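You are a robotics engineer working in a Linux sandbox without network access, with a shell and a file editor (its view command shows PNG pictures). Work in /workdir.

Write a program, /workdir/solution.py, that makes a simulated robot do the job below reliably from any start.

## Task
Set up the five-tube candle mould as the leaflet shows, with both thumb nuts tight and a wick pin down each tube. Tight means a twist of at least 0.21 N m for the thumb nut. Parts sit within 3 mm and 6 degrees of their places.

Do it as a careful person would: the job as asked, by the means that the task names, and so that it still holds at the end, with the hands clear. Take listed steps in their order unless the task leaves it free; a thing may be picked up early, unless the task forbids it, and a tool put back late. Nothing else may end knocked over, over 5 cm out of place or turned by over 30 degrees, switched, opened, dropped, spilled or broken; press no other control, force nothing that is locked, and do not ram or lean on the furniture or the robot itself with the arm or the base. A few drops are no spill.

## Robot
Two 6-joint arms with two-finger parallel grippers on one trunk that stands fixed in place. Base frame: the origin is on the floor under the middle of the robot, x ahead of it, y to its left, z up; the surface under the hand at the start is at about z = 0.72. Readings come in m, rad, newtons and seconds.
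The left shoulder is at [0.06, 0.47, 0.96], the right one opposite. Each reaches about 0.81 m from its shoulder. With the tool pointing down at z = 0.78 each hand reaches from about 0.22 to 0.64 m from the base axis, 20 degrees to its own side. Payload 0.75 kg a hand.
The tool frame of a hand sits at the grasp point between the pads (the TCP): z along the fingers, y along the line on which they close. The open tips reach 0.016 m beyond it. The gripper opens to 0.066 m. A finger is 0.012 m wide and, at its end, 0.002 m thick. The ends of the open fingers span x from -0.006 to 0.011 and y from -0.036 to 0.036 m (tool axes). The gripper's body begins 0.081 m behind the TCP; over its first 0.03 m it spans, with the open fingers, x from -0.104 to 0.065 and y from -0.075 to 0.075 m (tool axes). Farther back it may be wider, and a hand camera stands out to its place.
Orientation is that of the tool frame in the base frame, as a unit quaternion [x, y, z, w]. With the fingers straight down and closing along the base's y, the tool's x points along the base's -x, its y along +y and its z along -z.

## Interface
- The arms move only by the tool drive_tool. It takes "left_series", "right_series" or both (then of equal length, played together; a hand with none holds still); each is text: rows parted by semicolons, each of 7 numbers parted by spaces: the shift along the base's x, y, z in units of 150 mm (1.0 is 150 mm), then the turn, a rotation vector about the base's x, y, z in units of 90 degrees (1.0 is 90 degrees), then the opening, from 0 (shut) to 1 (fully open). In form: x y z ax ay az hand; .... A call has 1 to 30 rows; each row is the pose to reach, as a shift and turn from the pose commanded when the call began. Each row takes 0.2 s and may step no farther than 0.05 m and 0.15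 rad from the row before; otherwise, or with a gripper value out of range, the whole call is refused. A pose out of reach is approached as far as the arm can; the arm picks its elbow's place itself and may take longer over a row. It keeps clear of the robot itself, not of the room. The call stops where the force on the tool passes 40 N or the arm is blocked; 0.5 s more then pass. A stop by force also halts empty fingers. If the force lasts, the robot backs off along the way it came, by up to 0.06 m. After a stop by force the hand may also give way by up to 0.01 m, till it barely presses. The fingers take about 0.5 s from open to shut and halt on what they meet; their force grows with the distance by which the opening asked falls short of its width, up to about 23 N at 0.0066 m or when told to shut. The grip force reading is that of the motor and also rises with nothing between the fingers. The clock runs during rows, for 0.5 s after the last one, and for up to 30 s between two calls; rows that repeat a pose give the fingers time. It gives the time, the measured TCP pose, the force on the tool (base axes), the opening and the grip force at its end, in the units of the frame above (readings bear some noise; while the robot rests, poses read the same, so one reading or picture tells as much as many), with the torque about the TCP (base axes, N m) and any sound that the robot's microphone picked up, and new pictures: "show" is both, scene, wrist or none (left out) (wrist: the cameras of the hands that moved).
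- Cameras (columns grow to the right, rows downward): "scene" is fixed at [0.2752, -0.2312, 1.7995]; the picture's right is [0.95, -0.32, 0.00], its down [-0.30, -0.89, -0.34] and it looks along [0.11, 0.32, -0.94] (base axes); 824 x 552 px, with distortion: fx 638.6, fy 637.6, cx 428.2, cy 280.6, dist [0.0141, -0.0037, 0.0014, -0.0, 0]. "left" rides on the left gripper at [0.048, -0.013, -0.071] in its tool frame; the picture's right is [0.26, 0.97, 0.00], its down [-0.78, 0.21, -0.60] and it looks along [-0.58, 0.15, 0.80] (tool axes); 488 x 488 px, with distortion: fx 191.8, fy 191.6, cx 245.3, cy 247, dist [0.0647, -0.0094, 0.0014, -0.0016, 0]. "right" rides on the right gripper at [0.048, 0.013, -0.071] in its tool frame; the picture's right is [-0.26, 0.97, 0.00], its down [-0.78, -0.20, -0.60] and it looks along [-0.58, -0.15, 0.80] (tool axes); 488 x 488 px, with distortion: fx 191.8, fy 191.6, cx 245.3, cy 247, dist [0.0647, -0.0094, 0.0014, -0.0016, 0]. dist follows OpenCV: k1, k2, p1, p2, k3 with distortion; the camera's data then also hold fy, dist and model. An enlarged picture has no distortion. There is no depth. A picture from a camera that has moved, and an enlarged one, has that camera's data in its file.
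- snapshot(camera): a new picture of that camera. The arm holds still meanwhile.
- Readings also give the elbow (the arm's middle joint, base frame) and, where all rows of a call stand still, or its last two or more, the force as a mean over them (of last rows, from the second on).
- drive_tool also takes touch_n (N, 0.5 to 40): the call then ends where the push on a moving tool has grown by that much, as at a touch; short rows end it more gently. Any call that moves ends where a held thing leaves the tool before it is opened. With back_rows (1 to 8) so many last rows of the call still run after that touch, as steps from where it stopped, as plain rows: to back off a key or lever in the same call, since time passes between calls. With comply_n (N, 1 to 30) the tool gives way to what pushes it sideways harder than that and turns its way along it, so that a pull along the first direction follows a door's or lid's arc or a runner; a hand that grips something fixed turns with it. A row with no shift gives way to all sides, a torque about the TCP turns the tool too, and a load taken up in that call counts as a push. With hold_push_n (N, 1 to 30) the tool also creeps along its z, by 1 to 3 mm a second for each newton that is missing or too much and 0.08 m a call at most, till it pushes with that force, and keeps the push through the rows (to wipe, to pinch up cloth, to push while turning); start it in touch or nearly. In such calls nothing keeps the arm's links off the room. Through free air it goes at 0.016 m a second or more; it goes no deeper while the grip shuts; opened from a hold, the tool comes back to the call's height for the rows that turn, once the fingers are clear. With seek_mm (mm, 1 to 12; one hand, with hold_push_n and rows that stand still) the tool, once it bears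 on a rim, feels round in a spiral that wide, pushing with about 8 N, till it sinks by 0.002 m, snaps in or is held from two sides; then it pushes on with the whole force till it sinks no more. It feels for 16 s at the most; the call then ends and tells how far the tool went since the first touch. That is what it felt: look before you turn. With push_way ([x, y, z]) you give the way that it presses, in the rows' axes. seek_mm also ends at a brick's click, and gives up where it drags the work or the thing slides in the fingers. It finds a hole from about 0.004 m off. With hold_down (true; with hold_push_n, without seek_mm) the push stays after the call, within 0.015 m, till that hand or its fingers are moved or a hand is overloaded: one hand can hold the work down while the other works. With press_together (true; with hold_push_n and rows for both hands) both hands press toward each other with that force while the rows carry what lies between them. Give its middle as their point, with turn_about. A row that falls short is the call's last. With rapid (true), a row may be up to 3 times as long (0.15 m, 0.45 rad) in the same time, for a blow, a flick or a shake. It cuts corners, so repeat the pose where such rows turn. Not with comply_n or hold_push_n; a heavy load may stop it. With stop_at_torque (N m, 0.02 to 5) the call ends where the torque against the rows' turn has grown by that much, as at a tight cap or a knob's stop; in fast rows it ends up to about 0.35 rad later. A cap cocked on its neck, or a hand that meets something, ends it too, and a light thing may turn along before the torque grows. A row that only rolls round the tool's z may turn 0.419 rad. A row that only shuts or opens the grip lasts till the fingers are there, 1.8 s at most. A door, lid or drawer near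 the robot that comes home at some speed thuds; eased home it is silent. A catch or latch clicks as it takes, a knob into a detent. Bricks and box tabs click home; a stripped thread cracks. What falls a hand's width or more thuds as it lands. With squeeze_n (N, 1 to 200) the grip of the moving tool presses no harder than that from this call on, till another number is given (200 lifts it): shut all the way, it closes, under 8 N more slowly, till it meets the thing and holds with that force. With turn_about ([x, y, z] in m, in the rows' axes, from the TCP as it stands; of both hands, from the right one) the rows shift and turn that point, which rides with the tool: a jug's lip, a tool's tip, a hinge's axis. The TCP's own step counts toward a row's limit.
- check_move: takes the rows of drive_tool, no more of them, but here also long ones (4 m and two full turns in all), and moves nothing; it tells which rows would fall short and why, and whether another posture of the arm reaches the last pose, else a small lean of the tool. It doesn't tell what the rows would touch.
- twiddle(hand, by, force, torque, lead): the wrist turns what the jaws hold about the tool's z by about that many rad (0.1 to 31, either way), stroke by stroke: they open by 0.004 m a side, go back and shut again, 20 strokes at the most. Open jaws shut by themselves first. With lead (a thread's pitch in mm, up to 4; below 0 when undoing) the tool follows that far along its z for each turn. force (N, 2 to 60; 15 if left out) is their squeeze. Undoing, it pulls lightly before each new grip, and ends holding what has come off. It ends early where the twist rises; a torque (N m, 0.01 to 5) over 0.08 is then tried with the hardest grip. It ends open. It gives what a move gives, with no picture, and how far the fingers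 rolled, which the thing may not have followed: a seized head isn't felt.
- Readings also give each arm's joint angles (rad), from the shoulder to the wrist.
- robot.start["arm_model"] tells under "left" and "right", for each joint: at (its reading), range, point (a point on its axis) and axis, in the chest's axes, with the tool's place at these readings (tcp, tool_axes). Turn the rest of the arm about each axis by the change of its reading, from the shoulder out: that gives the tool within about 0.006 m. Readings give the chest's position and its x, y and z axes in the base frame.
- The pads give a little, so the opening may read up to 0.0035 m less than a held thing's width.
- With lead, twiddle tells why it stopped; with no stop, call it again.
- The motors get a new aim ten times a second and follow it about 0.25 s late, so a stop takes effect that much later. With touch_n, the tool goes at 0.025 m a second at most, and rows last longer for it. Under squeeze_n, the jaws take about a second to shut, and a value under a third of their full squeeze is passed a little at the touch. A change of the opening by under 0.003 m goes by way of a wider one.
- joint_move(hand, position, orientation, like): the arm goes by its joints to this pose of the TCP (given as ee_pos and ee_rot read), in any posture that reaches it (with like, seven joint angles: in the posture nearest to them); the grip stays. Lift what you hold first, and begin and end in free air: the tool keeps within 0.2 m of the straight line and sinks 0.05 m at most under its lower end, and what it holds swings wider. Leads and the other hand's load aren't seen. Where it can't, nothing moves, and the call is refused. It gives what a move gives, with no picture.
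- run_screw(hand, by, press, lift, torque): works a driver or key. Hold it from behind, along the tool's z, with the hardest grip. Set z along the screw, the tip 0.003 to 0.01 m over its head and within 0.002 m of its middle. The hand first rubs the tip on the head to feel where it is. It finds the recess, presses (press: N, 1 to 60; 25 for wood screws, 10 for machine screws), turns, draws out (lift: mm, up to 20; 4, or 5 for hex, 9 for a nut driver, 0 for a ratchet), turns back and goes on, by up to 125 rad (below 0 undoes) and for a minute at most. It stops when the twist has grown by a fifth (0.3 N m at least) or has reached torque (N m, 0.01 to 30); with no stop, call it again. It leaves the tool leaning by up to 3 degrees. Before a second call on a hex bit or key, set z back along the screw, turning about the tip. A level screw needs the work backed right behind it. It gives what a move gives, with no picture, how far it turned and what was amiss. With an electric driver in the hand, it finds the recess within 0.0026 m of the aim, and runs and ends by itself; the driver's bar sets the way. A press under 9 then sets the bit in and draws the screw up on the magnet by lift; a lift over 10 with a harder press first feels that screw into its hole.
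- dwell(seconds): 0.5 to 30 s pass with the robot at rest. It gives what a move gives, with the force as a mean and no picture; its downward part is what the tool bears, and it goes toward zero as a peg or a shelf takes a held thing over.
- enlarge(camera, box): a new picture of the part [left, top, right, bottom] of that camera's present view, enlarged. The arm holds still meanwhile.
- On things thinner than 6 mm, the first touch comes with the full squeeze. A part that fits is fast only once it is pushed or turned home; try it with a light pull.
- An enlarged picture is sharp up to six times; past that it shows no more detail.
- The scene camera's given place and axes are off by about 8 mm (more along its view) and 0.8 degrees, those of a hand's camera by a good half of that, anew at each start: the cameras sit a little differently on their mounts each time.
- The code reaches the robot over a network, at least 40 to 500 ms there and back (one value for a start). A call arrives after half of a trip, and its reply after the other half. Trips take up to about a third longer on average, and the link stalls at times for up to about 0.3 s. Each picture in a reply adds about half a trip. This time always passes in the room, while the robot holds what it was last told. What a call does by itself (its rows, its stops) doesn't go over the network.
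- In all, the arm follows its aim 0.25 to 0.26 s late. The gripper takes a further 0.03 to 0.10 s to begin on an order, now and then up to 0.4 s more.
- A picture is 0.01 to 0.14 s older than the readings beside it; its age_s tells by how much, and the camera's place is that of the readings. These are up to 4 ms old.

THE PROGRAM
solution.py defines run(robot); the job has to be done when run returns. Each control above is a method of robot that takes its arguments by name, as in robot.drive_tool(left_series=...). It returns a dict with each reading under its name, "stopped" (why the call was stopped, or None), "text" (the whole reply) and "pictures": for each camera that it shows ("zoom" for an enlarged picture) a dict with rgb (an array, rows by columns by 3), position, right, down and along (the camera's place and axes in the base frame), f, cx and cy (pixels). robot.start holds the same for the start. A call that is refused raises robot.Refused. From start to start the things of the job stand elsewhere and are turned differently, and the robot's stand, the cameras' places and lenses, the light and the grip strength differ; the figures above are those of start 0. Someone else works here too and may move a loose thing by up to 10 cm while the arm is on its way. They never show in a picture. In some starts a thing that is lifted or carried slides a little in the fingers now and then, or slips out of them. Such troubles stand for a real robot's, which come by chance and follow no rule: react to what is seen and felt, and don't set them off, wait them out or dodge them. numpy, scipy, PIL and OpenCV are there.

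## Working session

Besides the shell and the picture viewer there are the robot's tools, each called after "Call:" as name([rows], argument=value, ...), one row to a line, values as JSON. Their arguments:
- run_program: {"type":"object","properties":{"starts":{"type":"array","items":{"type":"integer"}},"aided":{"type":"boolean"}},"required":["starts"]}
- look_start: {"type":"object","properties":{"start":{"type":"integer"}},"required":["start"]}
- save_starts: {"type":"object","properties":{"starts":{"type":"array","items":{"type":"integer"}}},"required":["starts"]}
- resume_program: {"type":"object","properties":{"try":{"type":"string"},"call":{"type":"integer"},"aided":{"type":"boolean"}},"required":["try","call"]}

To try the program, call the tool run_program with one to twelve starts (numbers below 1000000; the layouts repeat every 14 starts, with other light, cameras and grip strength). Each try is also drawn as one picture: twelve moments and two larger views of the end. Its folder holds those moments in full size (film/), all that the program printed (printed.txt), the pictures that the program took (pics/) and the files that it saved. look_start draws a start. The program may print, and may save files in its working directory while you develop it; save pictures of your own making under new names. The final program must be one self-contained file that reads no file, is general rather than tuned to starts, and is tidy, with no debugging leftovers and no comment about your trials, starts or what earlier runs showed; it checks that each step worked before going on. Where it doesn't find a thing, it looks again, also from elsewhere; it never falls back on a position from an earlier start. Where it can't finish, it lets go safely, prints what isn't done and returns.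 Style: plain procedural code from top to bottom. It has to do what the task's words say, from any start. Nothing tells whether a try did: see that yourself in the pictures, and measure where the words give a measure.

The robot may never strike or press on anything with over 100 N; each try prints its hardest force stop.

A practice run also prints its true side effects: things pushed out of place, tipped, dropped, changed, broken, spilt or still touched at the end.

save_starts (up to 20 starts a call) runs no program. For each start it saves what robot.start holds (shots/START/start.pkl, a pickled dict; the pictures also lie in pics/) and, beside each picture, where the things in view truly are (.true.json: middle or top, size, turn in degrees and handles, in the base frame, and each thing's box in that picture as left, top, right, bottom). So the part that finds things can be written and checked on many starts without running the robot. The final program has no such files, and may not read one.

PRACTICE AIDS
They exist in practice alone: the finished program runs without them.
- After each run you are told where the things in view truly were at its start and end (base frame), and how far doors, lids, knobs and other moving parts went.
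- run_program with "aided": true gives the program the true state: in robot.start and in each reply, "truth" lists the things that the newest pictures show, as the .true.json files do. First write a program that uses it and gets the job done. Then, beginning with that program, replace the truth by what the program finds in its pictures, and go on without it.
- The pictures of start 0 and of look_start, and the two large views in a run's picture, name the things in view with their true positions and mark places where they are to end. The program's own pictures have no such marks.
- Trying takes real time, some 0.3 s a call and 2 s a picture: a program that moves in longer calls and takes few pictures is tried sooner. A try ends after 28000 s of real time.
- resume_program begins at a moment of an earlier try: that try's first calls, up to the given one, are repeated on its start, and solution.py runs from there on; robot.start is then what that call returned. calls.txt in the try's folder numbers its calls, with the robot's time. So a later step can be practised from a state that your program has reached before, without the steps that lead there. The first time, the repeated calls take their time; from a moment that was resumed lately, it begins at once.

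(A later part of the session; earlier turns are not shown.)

```bash
cd /workdir; ls src; wc -l src/*
```

```text
10_core.py
20_shapes.py
30_fit.py
40_robot.py
45_move.py
50_find.py
60_calibrate.py
70_plan.py
80_handle.py
90_run.py
   141 src/10_core.py
   140 src/20_shapes.py
   167 src/30_fit.py
   148 src/40_robot.py
   227 src/45_move.py
   355 src/50_find.py
   110 src/60_calibrate.py
   302 src/70_plan.py
   494 src/80_handle.py
   145 src/90_run.py
  2229 total
```

```bash
cd /workdir; cat src/80_handle.py
```

```text
# ---------------------------------------------------------------- taking and setting parts

def sight(hand, thing, doubt):
    """Fit a thing to a fresh picture of the hand's camera."""
    pic = look_at(hand, points_of(thing["kind"], thing["pose"]), 28)
    return fit([pic], SHAPES[thing["kind"]], thing["pose"], doubt, besides(thing))


def resight(hand, thing, doubt):
    """Measure a thing again; one that isn't there any more is forgotten."""
    found = sight(hand, thing, doubt)
    if found["score"] < least_score(thing) - 0.08 or found["count"] < 25:
        forget(thing)
        raise Trouble("the %s is not where it was" % thing["kind"])
    thing["pose"] = found["pose"]
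    return found


def sight_mould(hand, near):
    """Measure where the mould stands, as this hand sees it."""
    form, pose, held = mould_shape(), base_pose(), ARM[hand]["held"]
    if held:
        held["pose"] = tool_pose(hand) @ held["in_hand"]
    points = apply(pose, form["edges"][:, :3])
    pic = look_at(hand, points[norm(points[:, :2] - near[:2, 3], axis=1) < 130], 10)
    found = fit([pic], form, pose, spread(2, 2, 0.7, 0.15, 0.15, 0.6), loose())
    if found["score"] < 0.35:
        raise Trouble("the mould is not where it was")
    set_base(upright(found["pose"] @ inv(pose) @ near) @ inv(upright(near)) @ pose)


def rolled_flat(hand):
    """How the bar may lie in the fingers if they took it aslant and it has rolled flat against them."""
    in_hand = ARM[hand]["held"]["in_hand"]
    plate = shift(*apply(in_hand, 18 * UP) * [1, 0, 1]) @ turn("y", np.arctan2(-in_hand[2, 0], in_hand[0, 0]))
    rolls = np.array([0, 180]) + 90 * (finger_gap(hand) < 12)
    return [T for T in plate @ turn("x", rolls * DEG) @ shift(z=-18) if lean_of(inv(in_hand) @ T) < 135 * DEG]


def sight_held(hand):
    """Measure how the part lies in the fingers, in which it may have slid up or down."""
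    thing = ARM[hand]["held"]
    pic = look_at(hand, points_of(thing["kind"], tool_pose(hand) @ thing["in_hand"]), 25)
    for widen, draws, slides in ((1, 24, (0, -5, -10, 5)), (16, 120, (0,))):
        poses = [shift(z=z) @ pic["tool"] @ thing["in_hand"] for z in slides]
        poses += [pic["tool"] @ T for T in rolled_flat(hand) if thing["kind"] == "bar"]
        fits = [fit([pic], SHAPES[thing["kind"]], T, widen * spread(1.5, 0.4, 1.5, 1, 3, 1, inv(T) @ pic["tool"] @ shift(*PAD)),
                    besides(thing), draws) for T in poses]
        found = max(fits, key=lambda f: f["score"] + 0.03 * (f is fits[0]))
        if found["score"] > 0.36:
            thing.update(pose=found["pose"], in_hand=inv(pic["tool"]) @ found["pose"])
            return
    raise Trouble("the %s can't be made out in the fingers" % thing["kind"])


def shut_on(hand, thing, hold, squeeze=200):
    """Shut the fingers on a point of a part, and check by their opening that they have it."""
    in_hand, width = inv(tool_pose(hand)) @ thing["pose"], PARTS[thing["kind"]]["width"]
    if not any(EMPTY_GAP < grip(hand, 0, squeeze_n=squeeze) < width + 2.5 for _ in range(2)):
        grip(hand, width + TAKE_ROOM)
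        raise Trouble("the fingers have missed the %s" % thing["kind"])
    thing.update(slot=None, in_hand=shift(y=-apply(in_hand, hold)[1]) @ in_hand)
    ARM[hand]["held"] = thing


def close_in(hand, thing, tool, squeeze):
    """Come down on a part, looking for it again twice, and grip it. Gives the tool's pose."""
    kind, way = thing["kind"], way_out(tool)
    grasp, hold = inv(thing["pose"]) @ tool, apply(inv(thing["pose"]) @ tool, PAD)
    for across in (4, 1.5):
        pose = resight(hand, thing, rest_doubt(thing, across, 1))["pose"]
        tool = pose @ grasp if COUNT[kind] == 1 or thing["rest"] else shift(*apply(pose, hold) - apply(tool, PAD)) @ tool
        if across > 2:
            go(hand, shift(*way * (22 + (kind == "tube") * 10)) @ tool)
    line_up(hand, tool, [PAD], 0, 1.0, way)
    shut_on(hand, thing, hold, squeeze)
    thing.update(home=thing["pose"], taken_at=tool)
    return tool


def seize(hand, thing, tool, squeeze=200):
    park(HANDS[hand == "left"])
    rise(hand)
    ARM[hand]["gap"] = PARTS[thing["kind"]]["width"] + TAKE_ROOM
    travel(hand, tool)
    go(hand, shift(*22 * way_out(tool) + (28 + (thing["kind"] == "tube") * 10) * UP) @ tool)
    return close_in(hand, thing, tool, squeeze)


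def on_mould(kind, pose):
    return (np.abs(points_of(kind, inv(base_pose()) @ pose)[:, :2]) < [140, 35]).all(1).any()


def pin_depth(pose):
    """How deep a pin stands in the mould or in its block."""
    return PARTS["pin"]["depth"] if on_mould("pin", pose) else 42


def take(hand, thing, tool):
    """Pick a part up. A pin is drawn out with a light grip, in which it can swivel instead of binding in its hole."""
    if thing["kind"] == "pin" and not thing["rest"]:
        tool = seize(hand, thing, tool, min(3.5 + WORLD["setbacks"], 7))
        try:
            for above in range(15, pin_depth(thing["pose"]) + 25, 20):
                go(hand, shift(z=above) @ tool, 8)
        finally:
            grip(hand, 0, squeeze_n=200)
    else:
        go(hand, shift(z=25) @ seize(hand, thing, tool), 8)
    sight_held(hand)


def carry_over(hand, target):
    """Bring the held part high over the target. Gives the tool pose in which it is to be left there."""
    planned = leave_pose(hand, target)
    if planned is None:
        raise Trouble("the %s hand can't set the %s down there" % (hand, ARM[hand]["held"]["kind"]))
    travel(hand, planned)
    sight_held(hand)
    return planned


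def tool_for(hand, target, planned):
    """The tool pose nearest to the planned one that holds the part upright at the target."""
    thing = ARM[hand]["held"]
    yaw = yaw_of(inv(target) @ planned @ thing["in_hand"])
    if COUNT[thing["kind"]] == 1:
        yaw = np.pi * round(yaw / np.pi)
    return target @ turn("z", yaw) @ inv(thing["in_hand"])


def let_go(hand):
    """Take the push off, open the fingers a little and draw them up."""
    thing, arm = ARM[hand]["held"], ARM[hand]
    tool = tool_pose(hand)
    thing["pose"], arm["held"] = tool @ thing["in_hand"], None
    go(hand, shift(z=2) @ tool)
    grip(hand, PARTS[thing["kind"]]["width"] + LEAVE_ROOM)
    if abs(tool[2, 1]) > 0.1:
        tool = shift(*18 * way_out(tool)) @ tool
        go(hand, tool, 8)
    go(hand, shift(z=35) @ tool, 8)


def lead_ends(kind):
    """The points of a part that enter the mould first."""
    return np.array([(x, 0, 0) for x in (POSTS if COUNT[kind] == 1 else [0])])


def lead_points(thing):
    return apply(thing["in_hand"], lead_ends(thing["kind"]))


def lay_down(hand, goal):
    go(hand, shift(z=12) @ goal)
    lower(hand, goal, [PAD])
    let_go(hand)


def set_down(hand, spot):
    """Stand the held part on the table."""
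    lay_down(hand, tool_for(hand, spot, carry_over(hand, spot)))


def put_down(hand):
    """Empty the hand: a pin goes back into its hole, another part onto free table, and what can't stand to where it lay."""
    thing = ARM[hand]["held"]
    if thing["rest"] or thing["kind"] != "pin":
        for spot in () if thing["rest"] else free_spots(thing, {hand, nearest_hand(base_pose())}, 20) + [thing["home"]]:
            if leave_pose(hand, spot) is not None:
                return set_down(hand, spot)
        travel(hand, thing["taken_at"])
        return lay_down(hand, thing["taken_at"])
    depth = pin_depth(thing["home"])
    hole = shift(*apply(thing["home"], depth * UP) - depth * UP)
    goal = tool_for(hand, hole, carry_over(hand, hole))
    go(hand, shift(z=depth + 22) @ goal)
    sight_held(hand)
    goal = tool_for(hand, hole, goal)
    line_up(hand, goal, lead_points(thing), depth + 2.5, 0.5)
    if lower_pin(hand, goal, depth) > depth - 30 and not thing.get("jammed"):
        raise Trouble("the pin does not go back into its hole")
    let_go(hand)


def sight_seat(hand, slot, planned):
    """Measure the mould from just over the seat, or from beside it where the load or the hand's lean hides it."""
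    kind = ARM[hand]["held"]["kind"]
    entry = shift(z=PARTS[kind]["depth"]) @ aim_for(kind, slot)
    over = shift(z=22) @ tool_for(hand, entry, planned)
    steps = []
    if COUNT[kind] == 1:
        eye = (inv(base_pose()) @ over @ ARM[hand]["mount"])[1, 3]
        near, far = min(2.5 * abs(eye) - 110, 0), 110 + 2.5 * abs(eye)
        steps = [np.sign(eye) * step * base_pose()[:2, 1] for step in (near, 0.7 * near, far, 0.4 * near)]
    elif kind == "pin" and lean_of(over @ DOWN) > 30 * DEG:
        steps = [-60 * over[:2, 2]]
    views = [shift(*step) @ over for step in steps if joint_room(hand, inverse(hand, shift(*step) @ over)) > 0.02]
    go(hand, (views + [over])[0], 20)
    sight_mould(hand, entry)
    if views:
        go(hand, over, 20)


def aim_for(kind, slot):
    """Where a part has to be let go: in its seat, or a nut at the start of its thread."""
    return shift(z=THREAD * (kind == "nut")) @ slot_pose(kind, slot)


def off_seat(kind, slot, pose):
    """How far a part, at the height where it is held, is from where it belongs."""
    return apply(inv(slot_pose(kind, slot)) @ pose, PARTS[kind]["hold"] * UP) - PARTS[kind]["hold"] * UP


def sits_true(kind, slot, pose):
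    off = off_seat(kind, slot, pose)
    return norm(off[:2]) < 3 and -5 < off[2] < 2.5 and lean_of(pose) < 4 * DEG


def check_seat(hand, thing, slot):
    """Look at a part that was let go, and may have tipped or dropped since; it counts as set in only where it sits true."""
    kind, others = thing["kind"], besides(thing)
    pic = look_at(hand, [points_of(kind, thing["pose"]), points_of(kind, slot_pose(kind, slot))], 28)
    found = fit([pic], SHAPES[kind], thing["pose"], spread(1, 1, 1.5, 0.7, 0.7, 0.5), others)
    if found["score"] < 0.5 or not sits_true(kind, slot, found["pose"]):
        with suppress(Trouble):
            sight_mould(hand, thing["pose"])
        tipped = fit([pic], SHAPES[kind], thing["pose"], spread(2, 2, 3, 7, 7, 7), others)
        found = max(found, tipped, seat_fit(pic, kind, slot, others), key=lambda f: f["score"])
    thing["pose"] = found["pose"]
    if found["score"] < 0.36 or not sits_true(kind, slot, found["pose"]):
        raise Trouble("the %s does not sit in its place" % kind)
    thing.update(slot=slot, seat=shift(slot, 0, PARTS[kind]["seat"]), pose=slot_pose(kind, slot))


def straight_down(hand, seat, depth):
    """The tool's goal for a part that has entered its way: upright under where it enters, at the height of its seat."""
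    in_hand = ARM[hand]["held"]["in_hand"]
    pose = tool_pose(hand) @ in_hand
    mouth = upright(pose @ shift(z=seat + depth - pose[2, 3]))
    return shift(z=seat - mouth[2, 3]) @ mouth @ inv(in_hand)


def straighten(hand, seat, depth):
    """Look at a part that has entered its way and turn it upright. Gives the goal, and how high its highest lead point is."""
    thing = ARM[hand]["held"]
    with suppress(Trouble):
        sight_held(hand)
    goal = straight_down(hand, seat, depth)
    height = apply(tool_pose(hand), lead_points(thing))[:, 2].max() - seat
    if lean_of(tool_pose(hand) @ thing["in_hand"]) > 1.2 * DEG:
        go(hand, shift(z=height) @ goal, 3)
    return goal, height


def enter(hand, goal, depth, stir, by):
    """Ease a part so many mm into its way, stirring it at the mouth. Gives the height reached."""
    points = lead_points(ARM[hand]["held"])
    if stir:
        lower(hand, goal, points, depth - 2)
        wiggle(hand, points, stir)
    return lower(hand, goal, points, depth - by)


def lower_on_posts(hand, goal, depth, stir):
    """Lower the trough or the bar over the posts. Gives the height reached.

    It first goes in a little and is looked at, as it tips in the fingers where one end only has entered.
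    """
    thing = ARM[hand]["held"]
    seat = (goal @ thing["in_hand"])[2, 3]
    enter(hand, goal, depth, stir, 7)
    goal, height = straighten(hand, seat, depth)
    return lower(hand, goal, lead_points(thing), guided=True) if height < depth - 3 else height


def lower_pin(hand, goal, depth, stir=0.0):
    """Lower a pin into its hole, with fresh tries where its tip lands short of the end. Gives the height reached.

    Held far above the hole it is apt to jam there, so once its tip is in it goes most of the way in one move.
    A pin that was slow to enter may only have turned in the fingers, and is looked at first.
    One that jams all the same pushes its head out from between the pads.
    """
    thing, began = ARM[hand]["held"], WORLD["readings"]["t"]
    seat = (goal @ thing["in_hand"])[2, 3]
    height = enter(hand, goal, depth, stir, 5)
    if height <= depth - 5 and WORLD["readings"]["t"] > began + 7:
        enter(hand, goal, depth, 0, 9)
        height = straighten(hand, seat, depth)[1]
    if height > depth - 5:
        return height
    goal = straight_down(hand, seat, depth)
    take_bearings(hand)
    thing["jammed"] = bool(slide(hand, shift(z=28) @ goal, 16)) or finger_gap(hand) < PARTS["pin"]["width"] - 5
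    if thing["jammed"]:
        return height
    for tries_left in (2, 1, 0):
        height = lower(hand, goal, lead_points(thing), guided=True)
        if height < NEAR_HOME or not tries_left:
            return height
        go(hand, shift(z=height + 20) @ goal, 8)
        goal, height = straighten(hand, seat, depth)


def set_in(hand, slot):
    """Put the held part into its seat in the mould; once it is well in, or has jammed, it is not pulled out again.

    A tube gets a single try, since it may have tipped its seal.
    """
    thing = ARM[hand]["held"]
    kind, depth = thing["kind"], PARTS[thing["kind"]]["depth"]
    planned = carry_over(hand, slot_pose(kind, slot))
    for stir in (0,) if kind == "tube" else (0, 1.5, 2.5):
        sight_seat(hand, slot, planned)
        sight_held(hand)
        goal = tool_for(hand, aim_for(kind, slot), planned)
        line_up(hand, goal, lead_points(thing), depth + 2.5, PARTS[kind]["play"])
        if kind == "pin":
            height = lower_pin(hand, goal, depth, stir)
        elif COUNT[kind] == 1:
            height = lower_on_posts(hand, goal, depth, stir)
        else:
            height = lower(hand, goal, lead_points(thing))
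        if thing.get("jammed") or height < (depth - 3 if COUNT[kind] == 1 else max(depth - 46, NEAR_HOME)):
            let_go(hand)
            return screw_down(thing, slot) if kind == "nut" else check_seat(hand, thing, slot)
        go(hand, shift(z=depth + (34 if COUNT[kind] == 1 else 18) - height) @ tool_pose(hand), 8)
    raise Trouble("the %s does not go in" % kind)


def push_home(thing, slot):
    """Take a fresh hold of a part that has stuck on its way in, a long one near its low end, and ease it down or off."""
    kind, depth, target = thing["kind"], PARTS[thing["kind"]]["depth"], slot_pose(thing["kind"], slot)
    way = plan(kind, thing["pose"], target, besides(thing), np.clip(-2000 * thing["pose"][2, 0], -80, 80) * (COUNT[kind] == 1))
    if way["cost"] == np.inf:
        raise Trouble("no hand gets at the %s" % kind)
    hand = way["hand"]
    seize(hand, thing, way["take"])
    goal, height = straighten(hand, target[2, 3], depth)
    if height > depth - 2:
        go(hand, shift(z=height + 24) @ goal, 4)
        return set_in(hand, slot)
    lower(hand, goal, lead_points(thing), guided=True)
    let_go(hand)
    check_seat(hand, thing, slot)


def drag_out(nut):
    """Draw a nut that no hand gets at into the open, with a pin as a hook, and put the pin back."""
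    pin, way, (start, end) = plan_drag(nut)
    hand = way["hand"]
    take(hand, pin, way["take"])
    travel(hand, start)
    go(hand, shift(z=35) @ start)
    sight_held(hand)
    if norm(lead_points(pin) - PAD) > PARTS["pin"]["hold"] + 7:
        raise Trouble("the pin has slid in the fingers")
    hook = tool_for(hand, shift(z=4) @ upright(nut["pose"]), start)
    line_up(hand, hook, lead_points(pin), 14, 1.0)
    go(hand, hook, 4)
    pull = (end - hook)[:2, 3]
    go(hand, shift(*pull) @ hook, 5)
    nut["pose"] = shift(*pull) @ nut["pose"]
    go(hand, shift(*pull, 25) @ hook, 8)
    sight_held(hand)
    put_down(hand)
    survey()


def look_alikes(thing):
    """Poses, leaning or lying on something, in which a fallen part would look the same from where it was found."""
    kind, pose = thing["kind"], thing["pose"]
    head = apply(pose, PARTS[kind]["hold"] * UP)
    ray = thing["eye"] - head
    axis = np.cross(ray, bed_of(thing)[:3, 0])
    poses = [shift(*head + ray * lift / ray[2]) @ to_pose(np.r_[0, 0, 0, axis / norm(axis) * pitch * DEG]) @ shift(*-head) @ pose
             for lift in (0, 22, 45) for pitch in (0, -14, 14, -28, 28, -42, 42)]
    return [pose] + [T for T in poses[1:] if -12 < points_of(kind, T)[:, 2].min() - WORLD["table"] < 50]


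def locate(thing):
    """Measure a fallen part from two more sides."""
    kind, poses, middle = thing["kind"], look_alikes(thing), middle_of(thing["kind"], thing["pose"])
    hand, across = nearest_hand(shift(*middle)), bed_of(thing)[:3, 1]
    doubts, scores = [rest_doubt(thing, 5, 3, 7)] * len(poses), np.ones(len(poses))
    for side in (-70, 70):
        hover(hand, middle + side * across)
        pic = look_at(hand, [points_of(kind, T) for T in poses], 20)
        for i, pose in enumerate(poses):
            found = fit([pic], SHAPES[kind], pose, doubts[i], besides(thing))
            poses[i], doubts[i] = found["pose"], inv(inv(doubts[i]) + found["info"] / 4) + spread(1, 1, 1, 0.3, 0.3, 0.3)
            scores[i] = min(scores[i], found["score"] * (found["count"] > 24) - 0.06 * (i > 0))
    if scores.max() < least_score(thing) - 0.08:
        forget(thing)
        raise Trouble("the %s is not where it was" % kind)
    thing["pose"] = poses[scores.argmax()]


def take_over(hand, thing, grasp):
    """Grip a part that the other hand holds out, looking at it twice on the way."""
    hold = apply(grasp, PAD)
    for back, across in ((50, 4), (24, 1.5)):
        go(hand, thing["pose"] @ grasp @ shift(z=-back), 15)
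        found = sight(hand, thing, spread(across, across, across, 1.5, 1.5, 1.5, shift(*hold)))
        if found["score"] < 0.36:
            raise Trouble("the %s can't be made out in the other hand" % thing["kind"])
        thing["pose"] = found["pose"]
    for back in (18, 0, 0, 0, 0):
        if norm(apply(tool_pose(hand), PAD) - apply(thing["pose"], hold)) > 1.5:
            go(hand, thing["pose"] @ grasp @ shift(z=-back), 6)
    shut_on(hand, thing, hold)


def pass_over(thing, way):
    """Hand a part that was picked up fallen to the other hand, which takes it from its top."""
    giver, taker, gap = way["giver"], way["hand"], PARTS[thing["kind"]]["width"] + TAKE_ROOM
    park(giver)
    ARM[taker]["gap"] = gap
    travel(taker, stand_off(taker, way["meeting"] @ way["taken"] @ shift(z=-50)))
    travel(giver, stand_off(giver, way["meeting"] @ way["given"]))
    try:
        go(giver, way["meeting"] @ way["given"], 15)
        sight_held(giver)
        take_over(taker, thing, way["taken"])
        ARM[giver]["held"] = None
        thing.update(rest=0, home=way["spot"], taken_at=way["leave"])
        grip(giver, gap)
    finally:
        empty, grasp = (giver, way["given"]) if ARM[taker]["held"] else (taker, way["taken"])
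        clear = way["meeting"] @ grasp @ shift(z=-50)
        go(empty, clear, 10)
        go(empty, stand_off(empty, clear))
        park(empty)
    sight_held(taker)


def swing(hand, grasp, angle, rise, pace, **options):
    """Turn the hand about the axis of the nut that it has, or would have, in this grasp."""
    take_bearings(hand)
    way = eased(abs(angle) / pace)
    tools = tool_pose(hand) @ inv(grasp) @ turn("z", way * angle) @ shift(z=way * rise) @ grasp
    return drive(hand, inverse(hand, tools), **options)


def screw_down(thing, slot):
    """Run a nut that stands on its post down the thread, till one fresh grip after another meets the full twist.

    Where the pads slip on it before that, the twist asked is lowered to little more than what makes it tight.
    """
    hand, grasp, start, end = plan_strokes(slot)
    park(HANDS[hand == "left"])
    rise(hand)
    ARM[hand]["gap"] = PARTS["nut"]["width"] + TAKE_ROOM
    height = np.clip((thing["pose"] - slot_pose("nut", slot))[2, 3], 0, THREAD)
    to_turn, stops, slips = THREAD / PITCH * 2 * np.pi, 0, min(WORLD["setbacks"], 1)
    travel(hand, slot_pose("nut", slot) @ turn("z", start) @ grasp)
    while to_turn > -45:
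        go(hand, shift(z=height + 14) @ slot_pose("nut", slot) @ turn("z", start) @ grasp, 8)
        sight_mould(hand, slot_pose("nut", slot))
        thing["pose"] = shift(z=height) @ slot_pose("nut", slot)
        found = sight(hand, thing, spread(0.5, 0.5, 2, 0.7, 0.7, 10))
        if found["score"] < 0.36:
            raise Trouble("the nut is not on its post")
        height = (found["pose"] - slot_pose("nut", slot))[2, 3]
        if stops > 2 and height < 4:
            yaw = yaw_of(inv(base_pose()) @ found["pose"])
            return thing.update(slot=slot, seat=shift(slot, 0, PARTS["nut"]["seat"]) @ turn("z", yaw), pose=found["pose"])
        if stops > 5:
            raise Trouble("the nut binds on its thread")
        tool = shift(z=0.85 * height) @ slot_pose("nut", slot) @ turn("z", start) @ grasp
        line_up(hand, tool, [PAD], 0, 0.7)
        angle, pace = (0.9, 0.06) if stops or slips else (1.9, 0.07) if height < 2 else (np.inf, 0.11)
        angle = min(angle, start - end)
        advance = PITCH * angle / (2 * np.pi)
        if grip(hand, 0, squeeze_n=200) > 22 and norm((tool_pose(hand) - tool)[:3, 3]) < 4.5:
            go(hand, shift(z=-1.5) @ tool_pose(hand))
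            asked = TIGHT * (1.35 if to_turn > -18 and slips < 2 else 1.05)
            stopped = swing(hand, grasp, -angle, -advance, pace, stop_at_torque=asked)
            twist, slid_off = WORLD["readings"][hand + "_moment"][2] - WRIST_FRICTION, finger_gap(hand) < 22
            if stopped and not slid_off or twist > asked:
                stops += 1
            elif slid_off or twist > 0.7 * TIGHT:
                stops, slips = stops + 0.3, slips + 1
            else:
                stops, slips = max(stops - 0.5, 0), max(slips - 0.5, 0)
            height, to_turn = height - advance, to_turn - angle
        else:
            to_turn -= 0.5
        grip(hand, PARTS["nut"]["width"] + TAKE_ROOM)
        turned = start - yaw_of(inv(base_pose()) @ tool_pose(hand) @ inv(grasp))
        swing(hand, grasp, (turned + 0.5) % (2 * np.pi) - 0.5, 14, 0.13)
    raise Trouble("the nut does not get tight")
```

```bash
cd /workdir; cat tools/strokes.py; python3 tools/strokes.py 035; tail -60 runs/035_start60/log.txt | cut -c1-220
```

```text
import sys,re,glob,numpy as np
for d in sorted(sum((glob.glob('/workdir/runs/%s*'%r) for r in sys.argv[1:]),[])):
    on=False;S=[];prev=None;head=''
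    def flush():
        if not S: return
        k=next((i for i,s in enumerate(S) if s[1] or s[0]>0.33),len(S)); free=[s[0] for s in S[:max(k,1)]]
        print(d[-11:].replace('start',''),head,'n%d free %.2f/%.2f |'%(k,np.median(free),max(free)),' '.join(s[1] or '%.0f'%(100*s[0]) for s in S[k:k+22]))
    for l in open(d+'/log.txt'):
        l=re.sub(' +',' ',l).replace('[ ','[')
        if '<plan_strokes' in l: flush();S=[];on=True;w=l.replace(')','').split();head='%s %.1f'%(w[-3].split('/')[1],float(w[-2])-float(w[-1]))
        if 'STEP' in l: flush();S=[];on=False
        m=re.search(r'\. dr . \[(.*?)\] e \[(.*?)\] \[(.*?)\] F \[(.*?)\] Mz (\S+) g (\S+) f (\S+)(.*)',l)
        if m and on:
            if prev and float(prev.group(7))>12 and float(m.group(7))<5:
                t=prev.group(8); S.append((float(prev.group(5)),'T' if 'torque' in t else 'L' if 'held' in t else '?' if 'stopped' in t else ''))
            prev=m
    flush()
35_111 16 2.4 n16 free 0.17/0.21 | L 51 45
35_111 16 2.4 n2 free -0.20/-0.18 | 61 54 50 59
35_116 16 2.4 n17 free 0.13/0.31 | L L L
035_60 16 2.4 n16 free 0.14/0.20 | T 13 11 7
035_69 16 2.4 n15 free 0.16/0.20 | 46 32 42 T
035_69 16 2.3 n4 free 0.02/0.29 | 40 34
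035_70 32 1.6 n24 free 0.15/0.23 | L 60 T
035_70 32 1.6 n5 free 0.10/0.33 | 61
035_98 32 1.6 n24 free 0.15/0.21 | L 56 45
035_98 32 1.6 n6 free 0.10/0.23 | 
 458  730.9       . dr r [401.4  -4.6 875.7] e [-2.  -2.   0.5] [-0.   0.2  0. ] F [ 3.  3. -3.] Mz -0.02 g 41.4 f 0 
 459  733.2       . dr r [403.1  -3.6 889.3] e [-0.9  1.2 -0.4] [ 0.1 -0.1  0.2] F [-11. -11.  -1.] Mz -0.11 g 41.4 f 0 
 461  733.2     NOTRUTH ['mould base', 'tip seal', 'mould tube', 'wick pin', 'tip seal', 'mould tube', 'wick pin', 'tip seal', 'mould tube', 'wick pin', 'tip seal', 'mould tube', 'wick pin', 'tip seal', 'mould tube', 'wi
 461  733.2     STROKE ang -0.9 ask 0.22 Mz 0.07 - None
 462  734.4       . dr r [403.8  -2.4 890.3] e [-0.6  0.1 -0.4] [0.2 0.4 0.3] F [-10. -12.  -1.] Mz 0.04 g 41.4 f 0 
 462  734.4     >sight_mould right [403.4   0.1 855.3]/0
 463  734.4         fit f123 score 0.56 n 360 d [ 0.4 -0.9  0.1 -0.1  0.   0.4]
 464  734.4       fit f124 score 0.58 n 106 d [ 0.1 -0.3  0.1 -0.3  0.4  2.3]
 464  734.4 >plan_strokes -120
 464  734.4 <plan_strokes (left [-2.8  0.  20.1]/16 4.19 1.75)
 466  734.4 NOTRUTH ['mould base', 'tip seal', 'mould tube', 'wick pin', 'tip seal', 'mould tube', 'wick pin', 'tip seal', 'mould tube', 'wick pin', 'tip seal', 'mould tube', 'wick pin', 'tip seal', 'mould tube', 'wick p
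 466  734.4 FINAL None
 467  742.7   . dr l [253.4  88.  936.1] e [-151.3   84.    46.4] [ 7.5 -0.2  2.1] F [-5.  7. -0.] Mz 0.06 g 24.6 f 0 
 468  746.1   . dr l [339.2  32.8 914.1] e [-65.6  28.7  24.4] [ 3.  -0.1  0.9] F [-16.  17.   4.] Mz 0.93 g 24.6 f 0 
 469  747.1   . dr l [339.4  32.6 913.8] e [-65.4  28.5  24.1] [ 3.  -0.1  0.9] F [-17.  16.   4.] Mz 0.86 g 24.6 f 0 
 469  747.1 PRINT Setback the left arm is held back
 469  747.1 CAL left [ 0.97  0.02  0.18 -3.05  0.15  3.02] [ 3.92 -1.59  8.24  0.25 -0.25 -0.09]
 469  747.1 CAL right [-0.29 -0.32  0.17  1.71 -0.29 -0.82] [-0.56  0.76  0.75  0.1   0.11  0.4 ]
 469  747.1 THING base 0 [342.5 104.  720.9   0.    0.  121.2] [0. 0. 0. 0. 0. 0.]
 469  747.1 THING trough 0 [342.5 104.  823.5   0.    0.  121.2] [  0.    0.  102.6   0.    0.    0. ]
 469  747.1 THING bar 0 [342.5 104.  833.5   0.    0.  121.2] [  0.    0.  112.6   0.    0.    0. ]
 469  747.1 THING rack None [570.8 317.9 719.4   0.    0.  -89.8] 
 469  747.1 THING block None [ 505.5 -234.2  720.4   -0.2    0.3  -74.7] 
 469  747.1 THING cup None [ 517.6 -423.4  720.4    0.1   -0.    -0. ] 
 469  747.1 THING cup None [ 427.7 -423.8  719.7    0.1   -0.1   -0. ] 
 469  747.1 THING cup None [ 428.4 -513.6  720.     0.     0.1    0. ] 
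 469  747.1 THING cup None [ 518.  -513.4  720.3    0.1   -0.1    0. ] 
 469  747.1 THING seal None [676.7 371.2 719.5   0.   -0.    0. ] 
 469  747.1 THING seal None [427.  453.9 719.7   0.   -0.   -0. ] 
 469  747.1 THING seal None [411.9 395.  720.    0.   -0.   -0. ] 
 469  747.1 THING seal None [359.1 358.2 719.8   0.1  -0.1  -0. ] 
 469  747.1 THING seal None [282.1 386.7 719.6   0.   -0.1   0. ] 
 469  747.1 THING seal None [ 360.  -126.7  719.9   -0.    -0.     1.8] 
 469  747.1 THING nut -120 [404.7   1.6 856.8  -0.5  -0.1 123.5] [-120.     0.   134.6    0.     0.     2.3]
 469  747.1 THING tube None [480.2 243.5 720.1   0.    0.1  -0. ] 
 469  747.1 THING tube None [444.8 323.9 719.8   0.1   0.1  -0. ] 
 469  747.1 THING tube None [531.6 428.9 719.8   0.1   0.1   0. ] 
 469  747.1 THING tube None [470.6 392.  720.1   0.1   0.1  -0. ] 
 469  747.1 THING tube None [372.7 286.7 719.8   0.1   0.3  -0. ] 
 469  747.1 THING pin None [ 468.  -192.5  723.5    0.5   -0.3    0. ] 
 469  747.1 THING pin None [ 481.2 -240.7  723.5    0.5   -0.4    0. ] 
 469  747.1 THING pin None [ 536.  -251.6  723.8    0.4   -0.4   -0. ] 
 469  747.1 THING pin None [ 522.9 -203.2  724.     0.5   -0.5   -0. ] 
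 469  747.1 THING pin None [ 494.3 -288.8  723.7    0.5   -0.3    0. ] 
 470  747.1 TRUE mould base [0.345, 0.102, 0.794] 121.0 0
 470  747.1 TRUE tip seal [0.679, 0.368, 0.735] 83.0 0
 470  747.1 TRUE mould tube [0.375, 0.284, 0.76] -39.0 0
 470  747.1 TRUE wick pin [0.468, -0.195, 0.785] -75.0 1
 470  747.1 TRUE tip seal [0.429, 0.451, 0.735] 73.0 0
 470  747.1 TRUE mould tube [0.482, 0.241, 0.76] -53.0 0
 470  747.1 TRUE tip seal [0.362, 0.356, 0.735] -170.0 0
 470  747.1 TRUE mould tube [0.534, 0.426, 0.76] -101.0 0
 470  747.1 TRUE wick pin [0.495, -0.291, 0.785] -75.0 1
 470  747.1 TRUE tip seal [0.285, 0.385, 0.735] 118.0 0
 470  747.1 TRUE mould tube [0.447, 0.321, 0.76] 92.0 0
 470  747.1 TRUE tip seal [0.414, 0.393, 0.735] 56.0 0
 470  747.1 TRUE mould tube [0.473, 0.39, 0.76] -159.0 0
 470  747.1 TRUE wick pin [0.536, -0.254, 0.785] -75.0 1
 470  747.1 TRUE pouring trough [0.344, 0.102, 0.834] 121.0 0
 470  747.1 TRUE pin guide [0.344, 0.102, 0.844] -59.0 0
```

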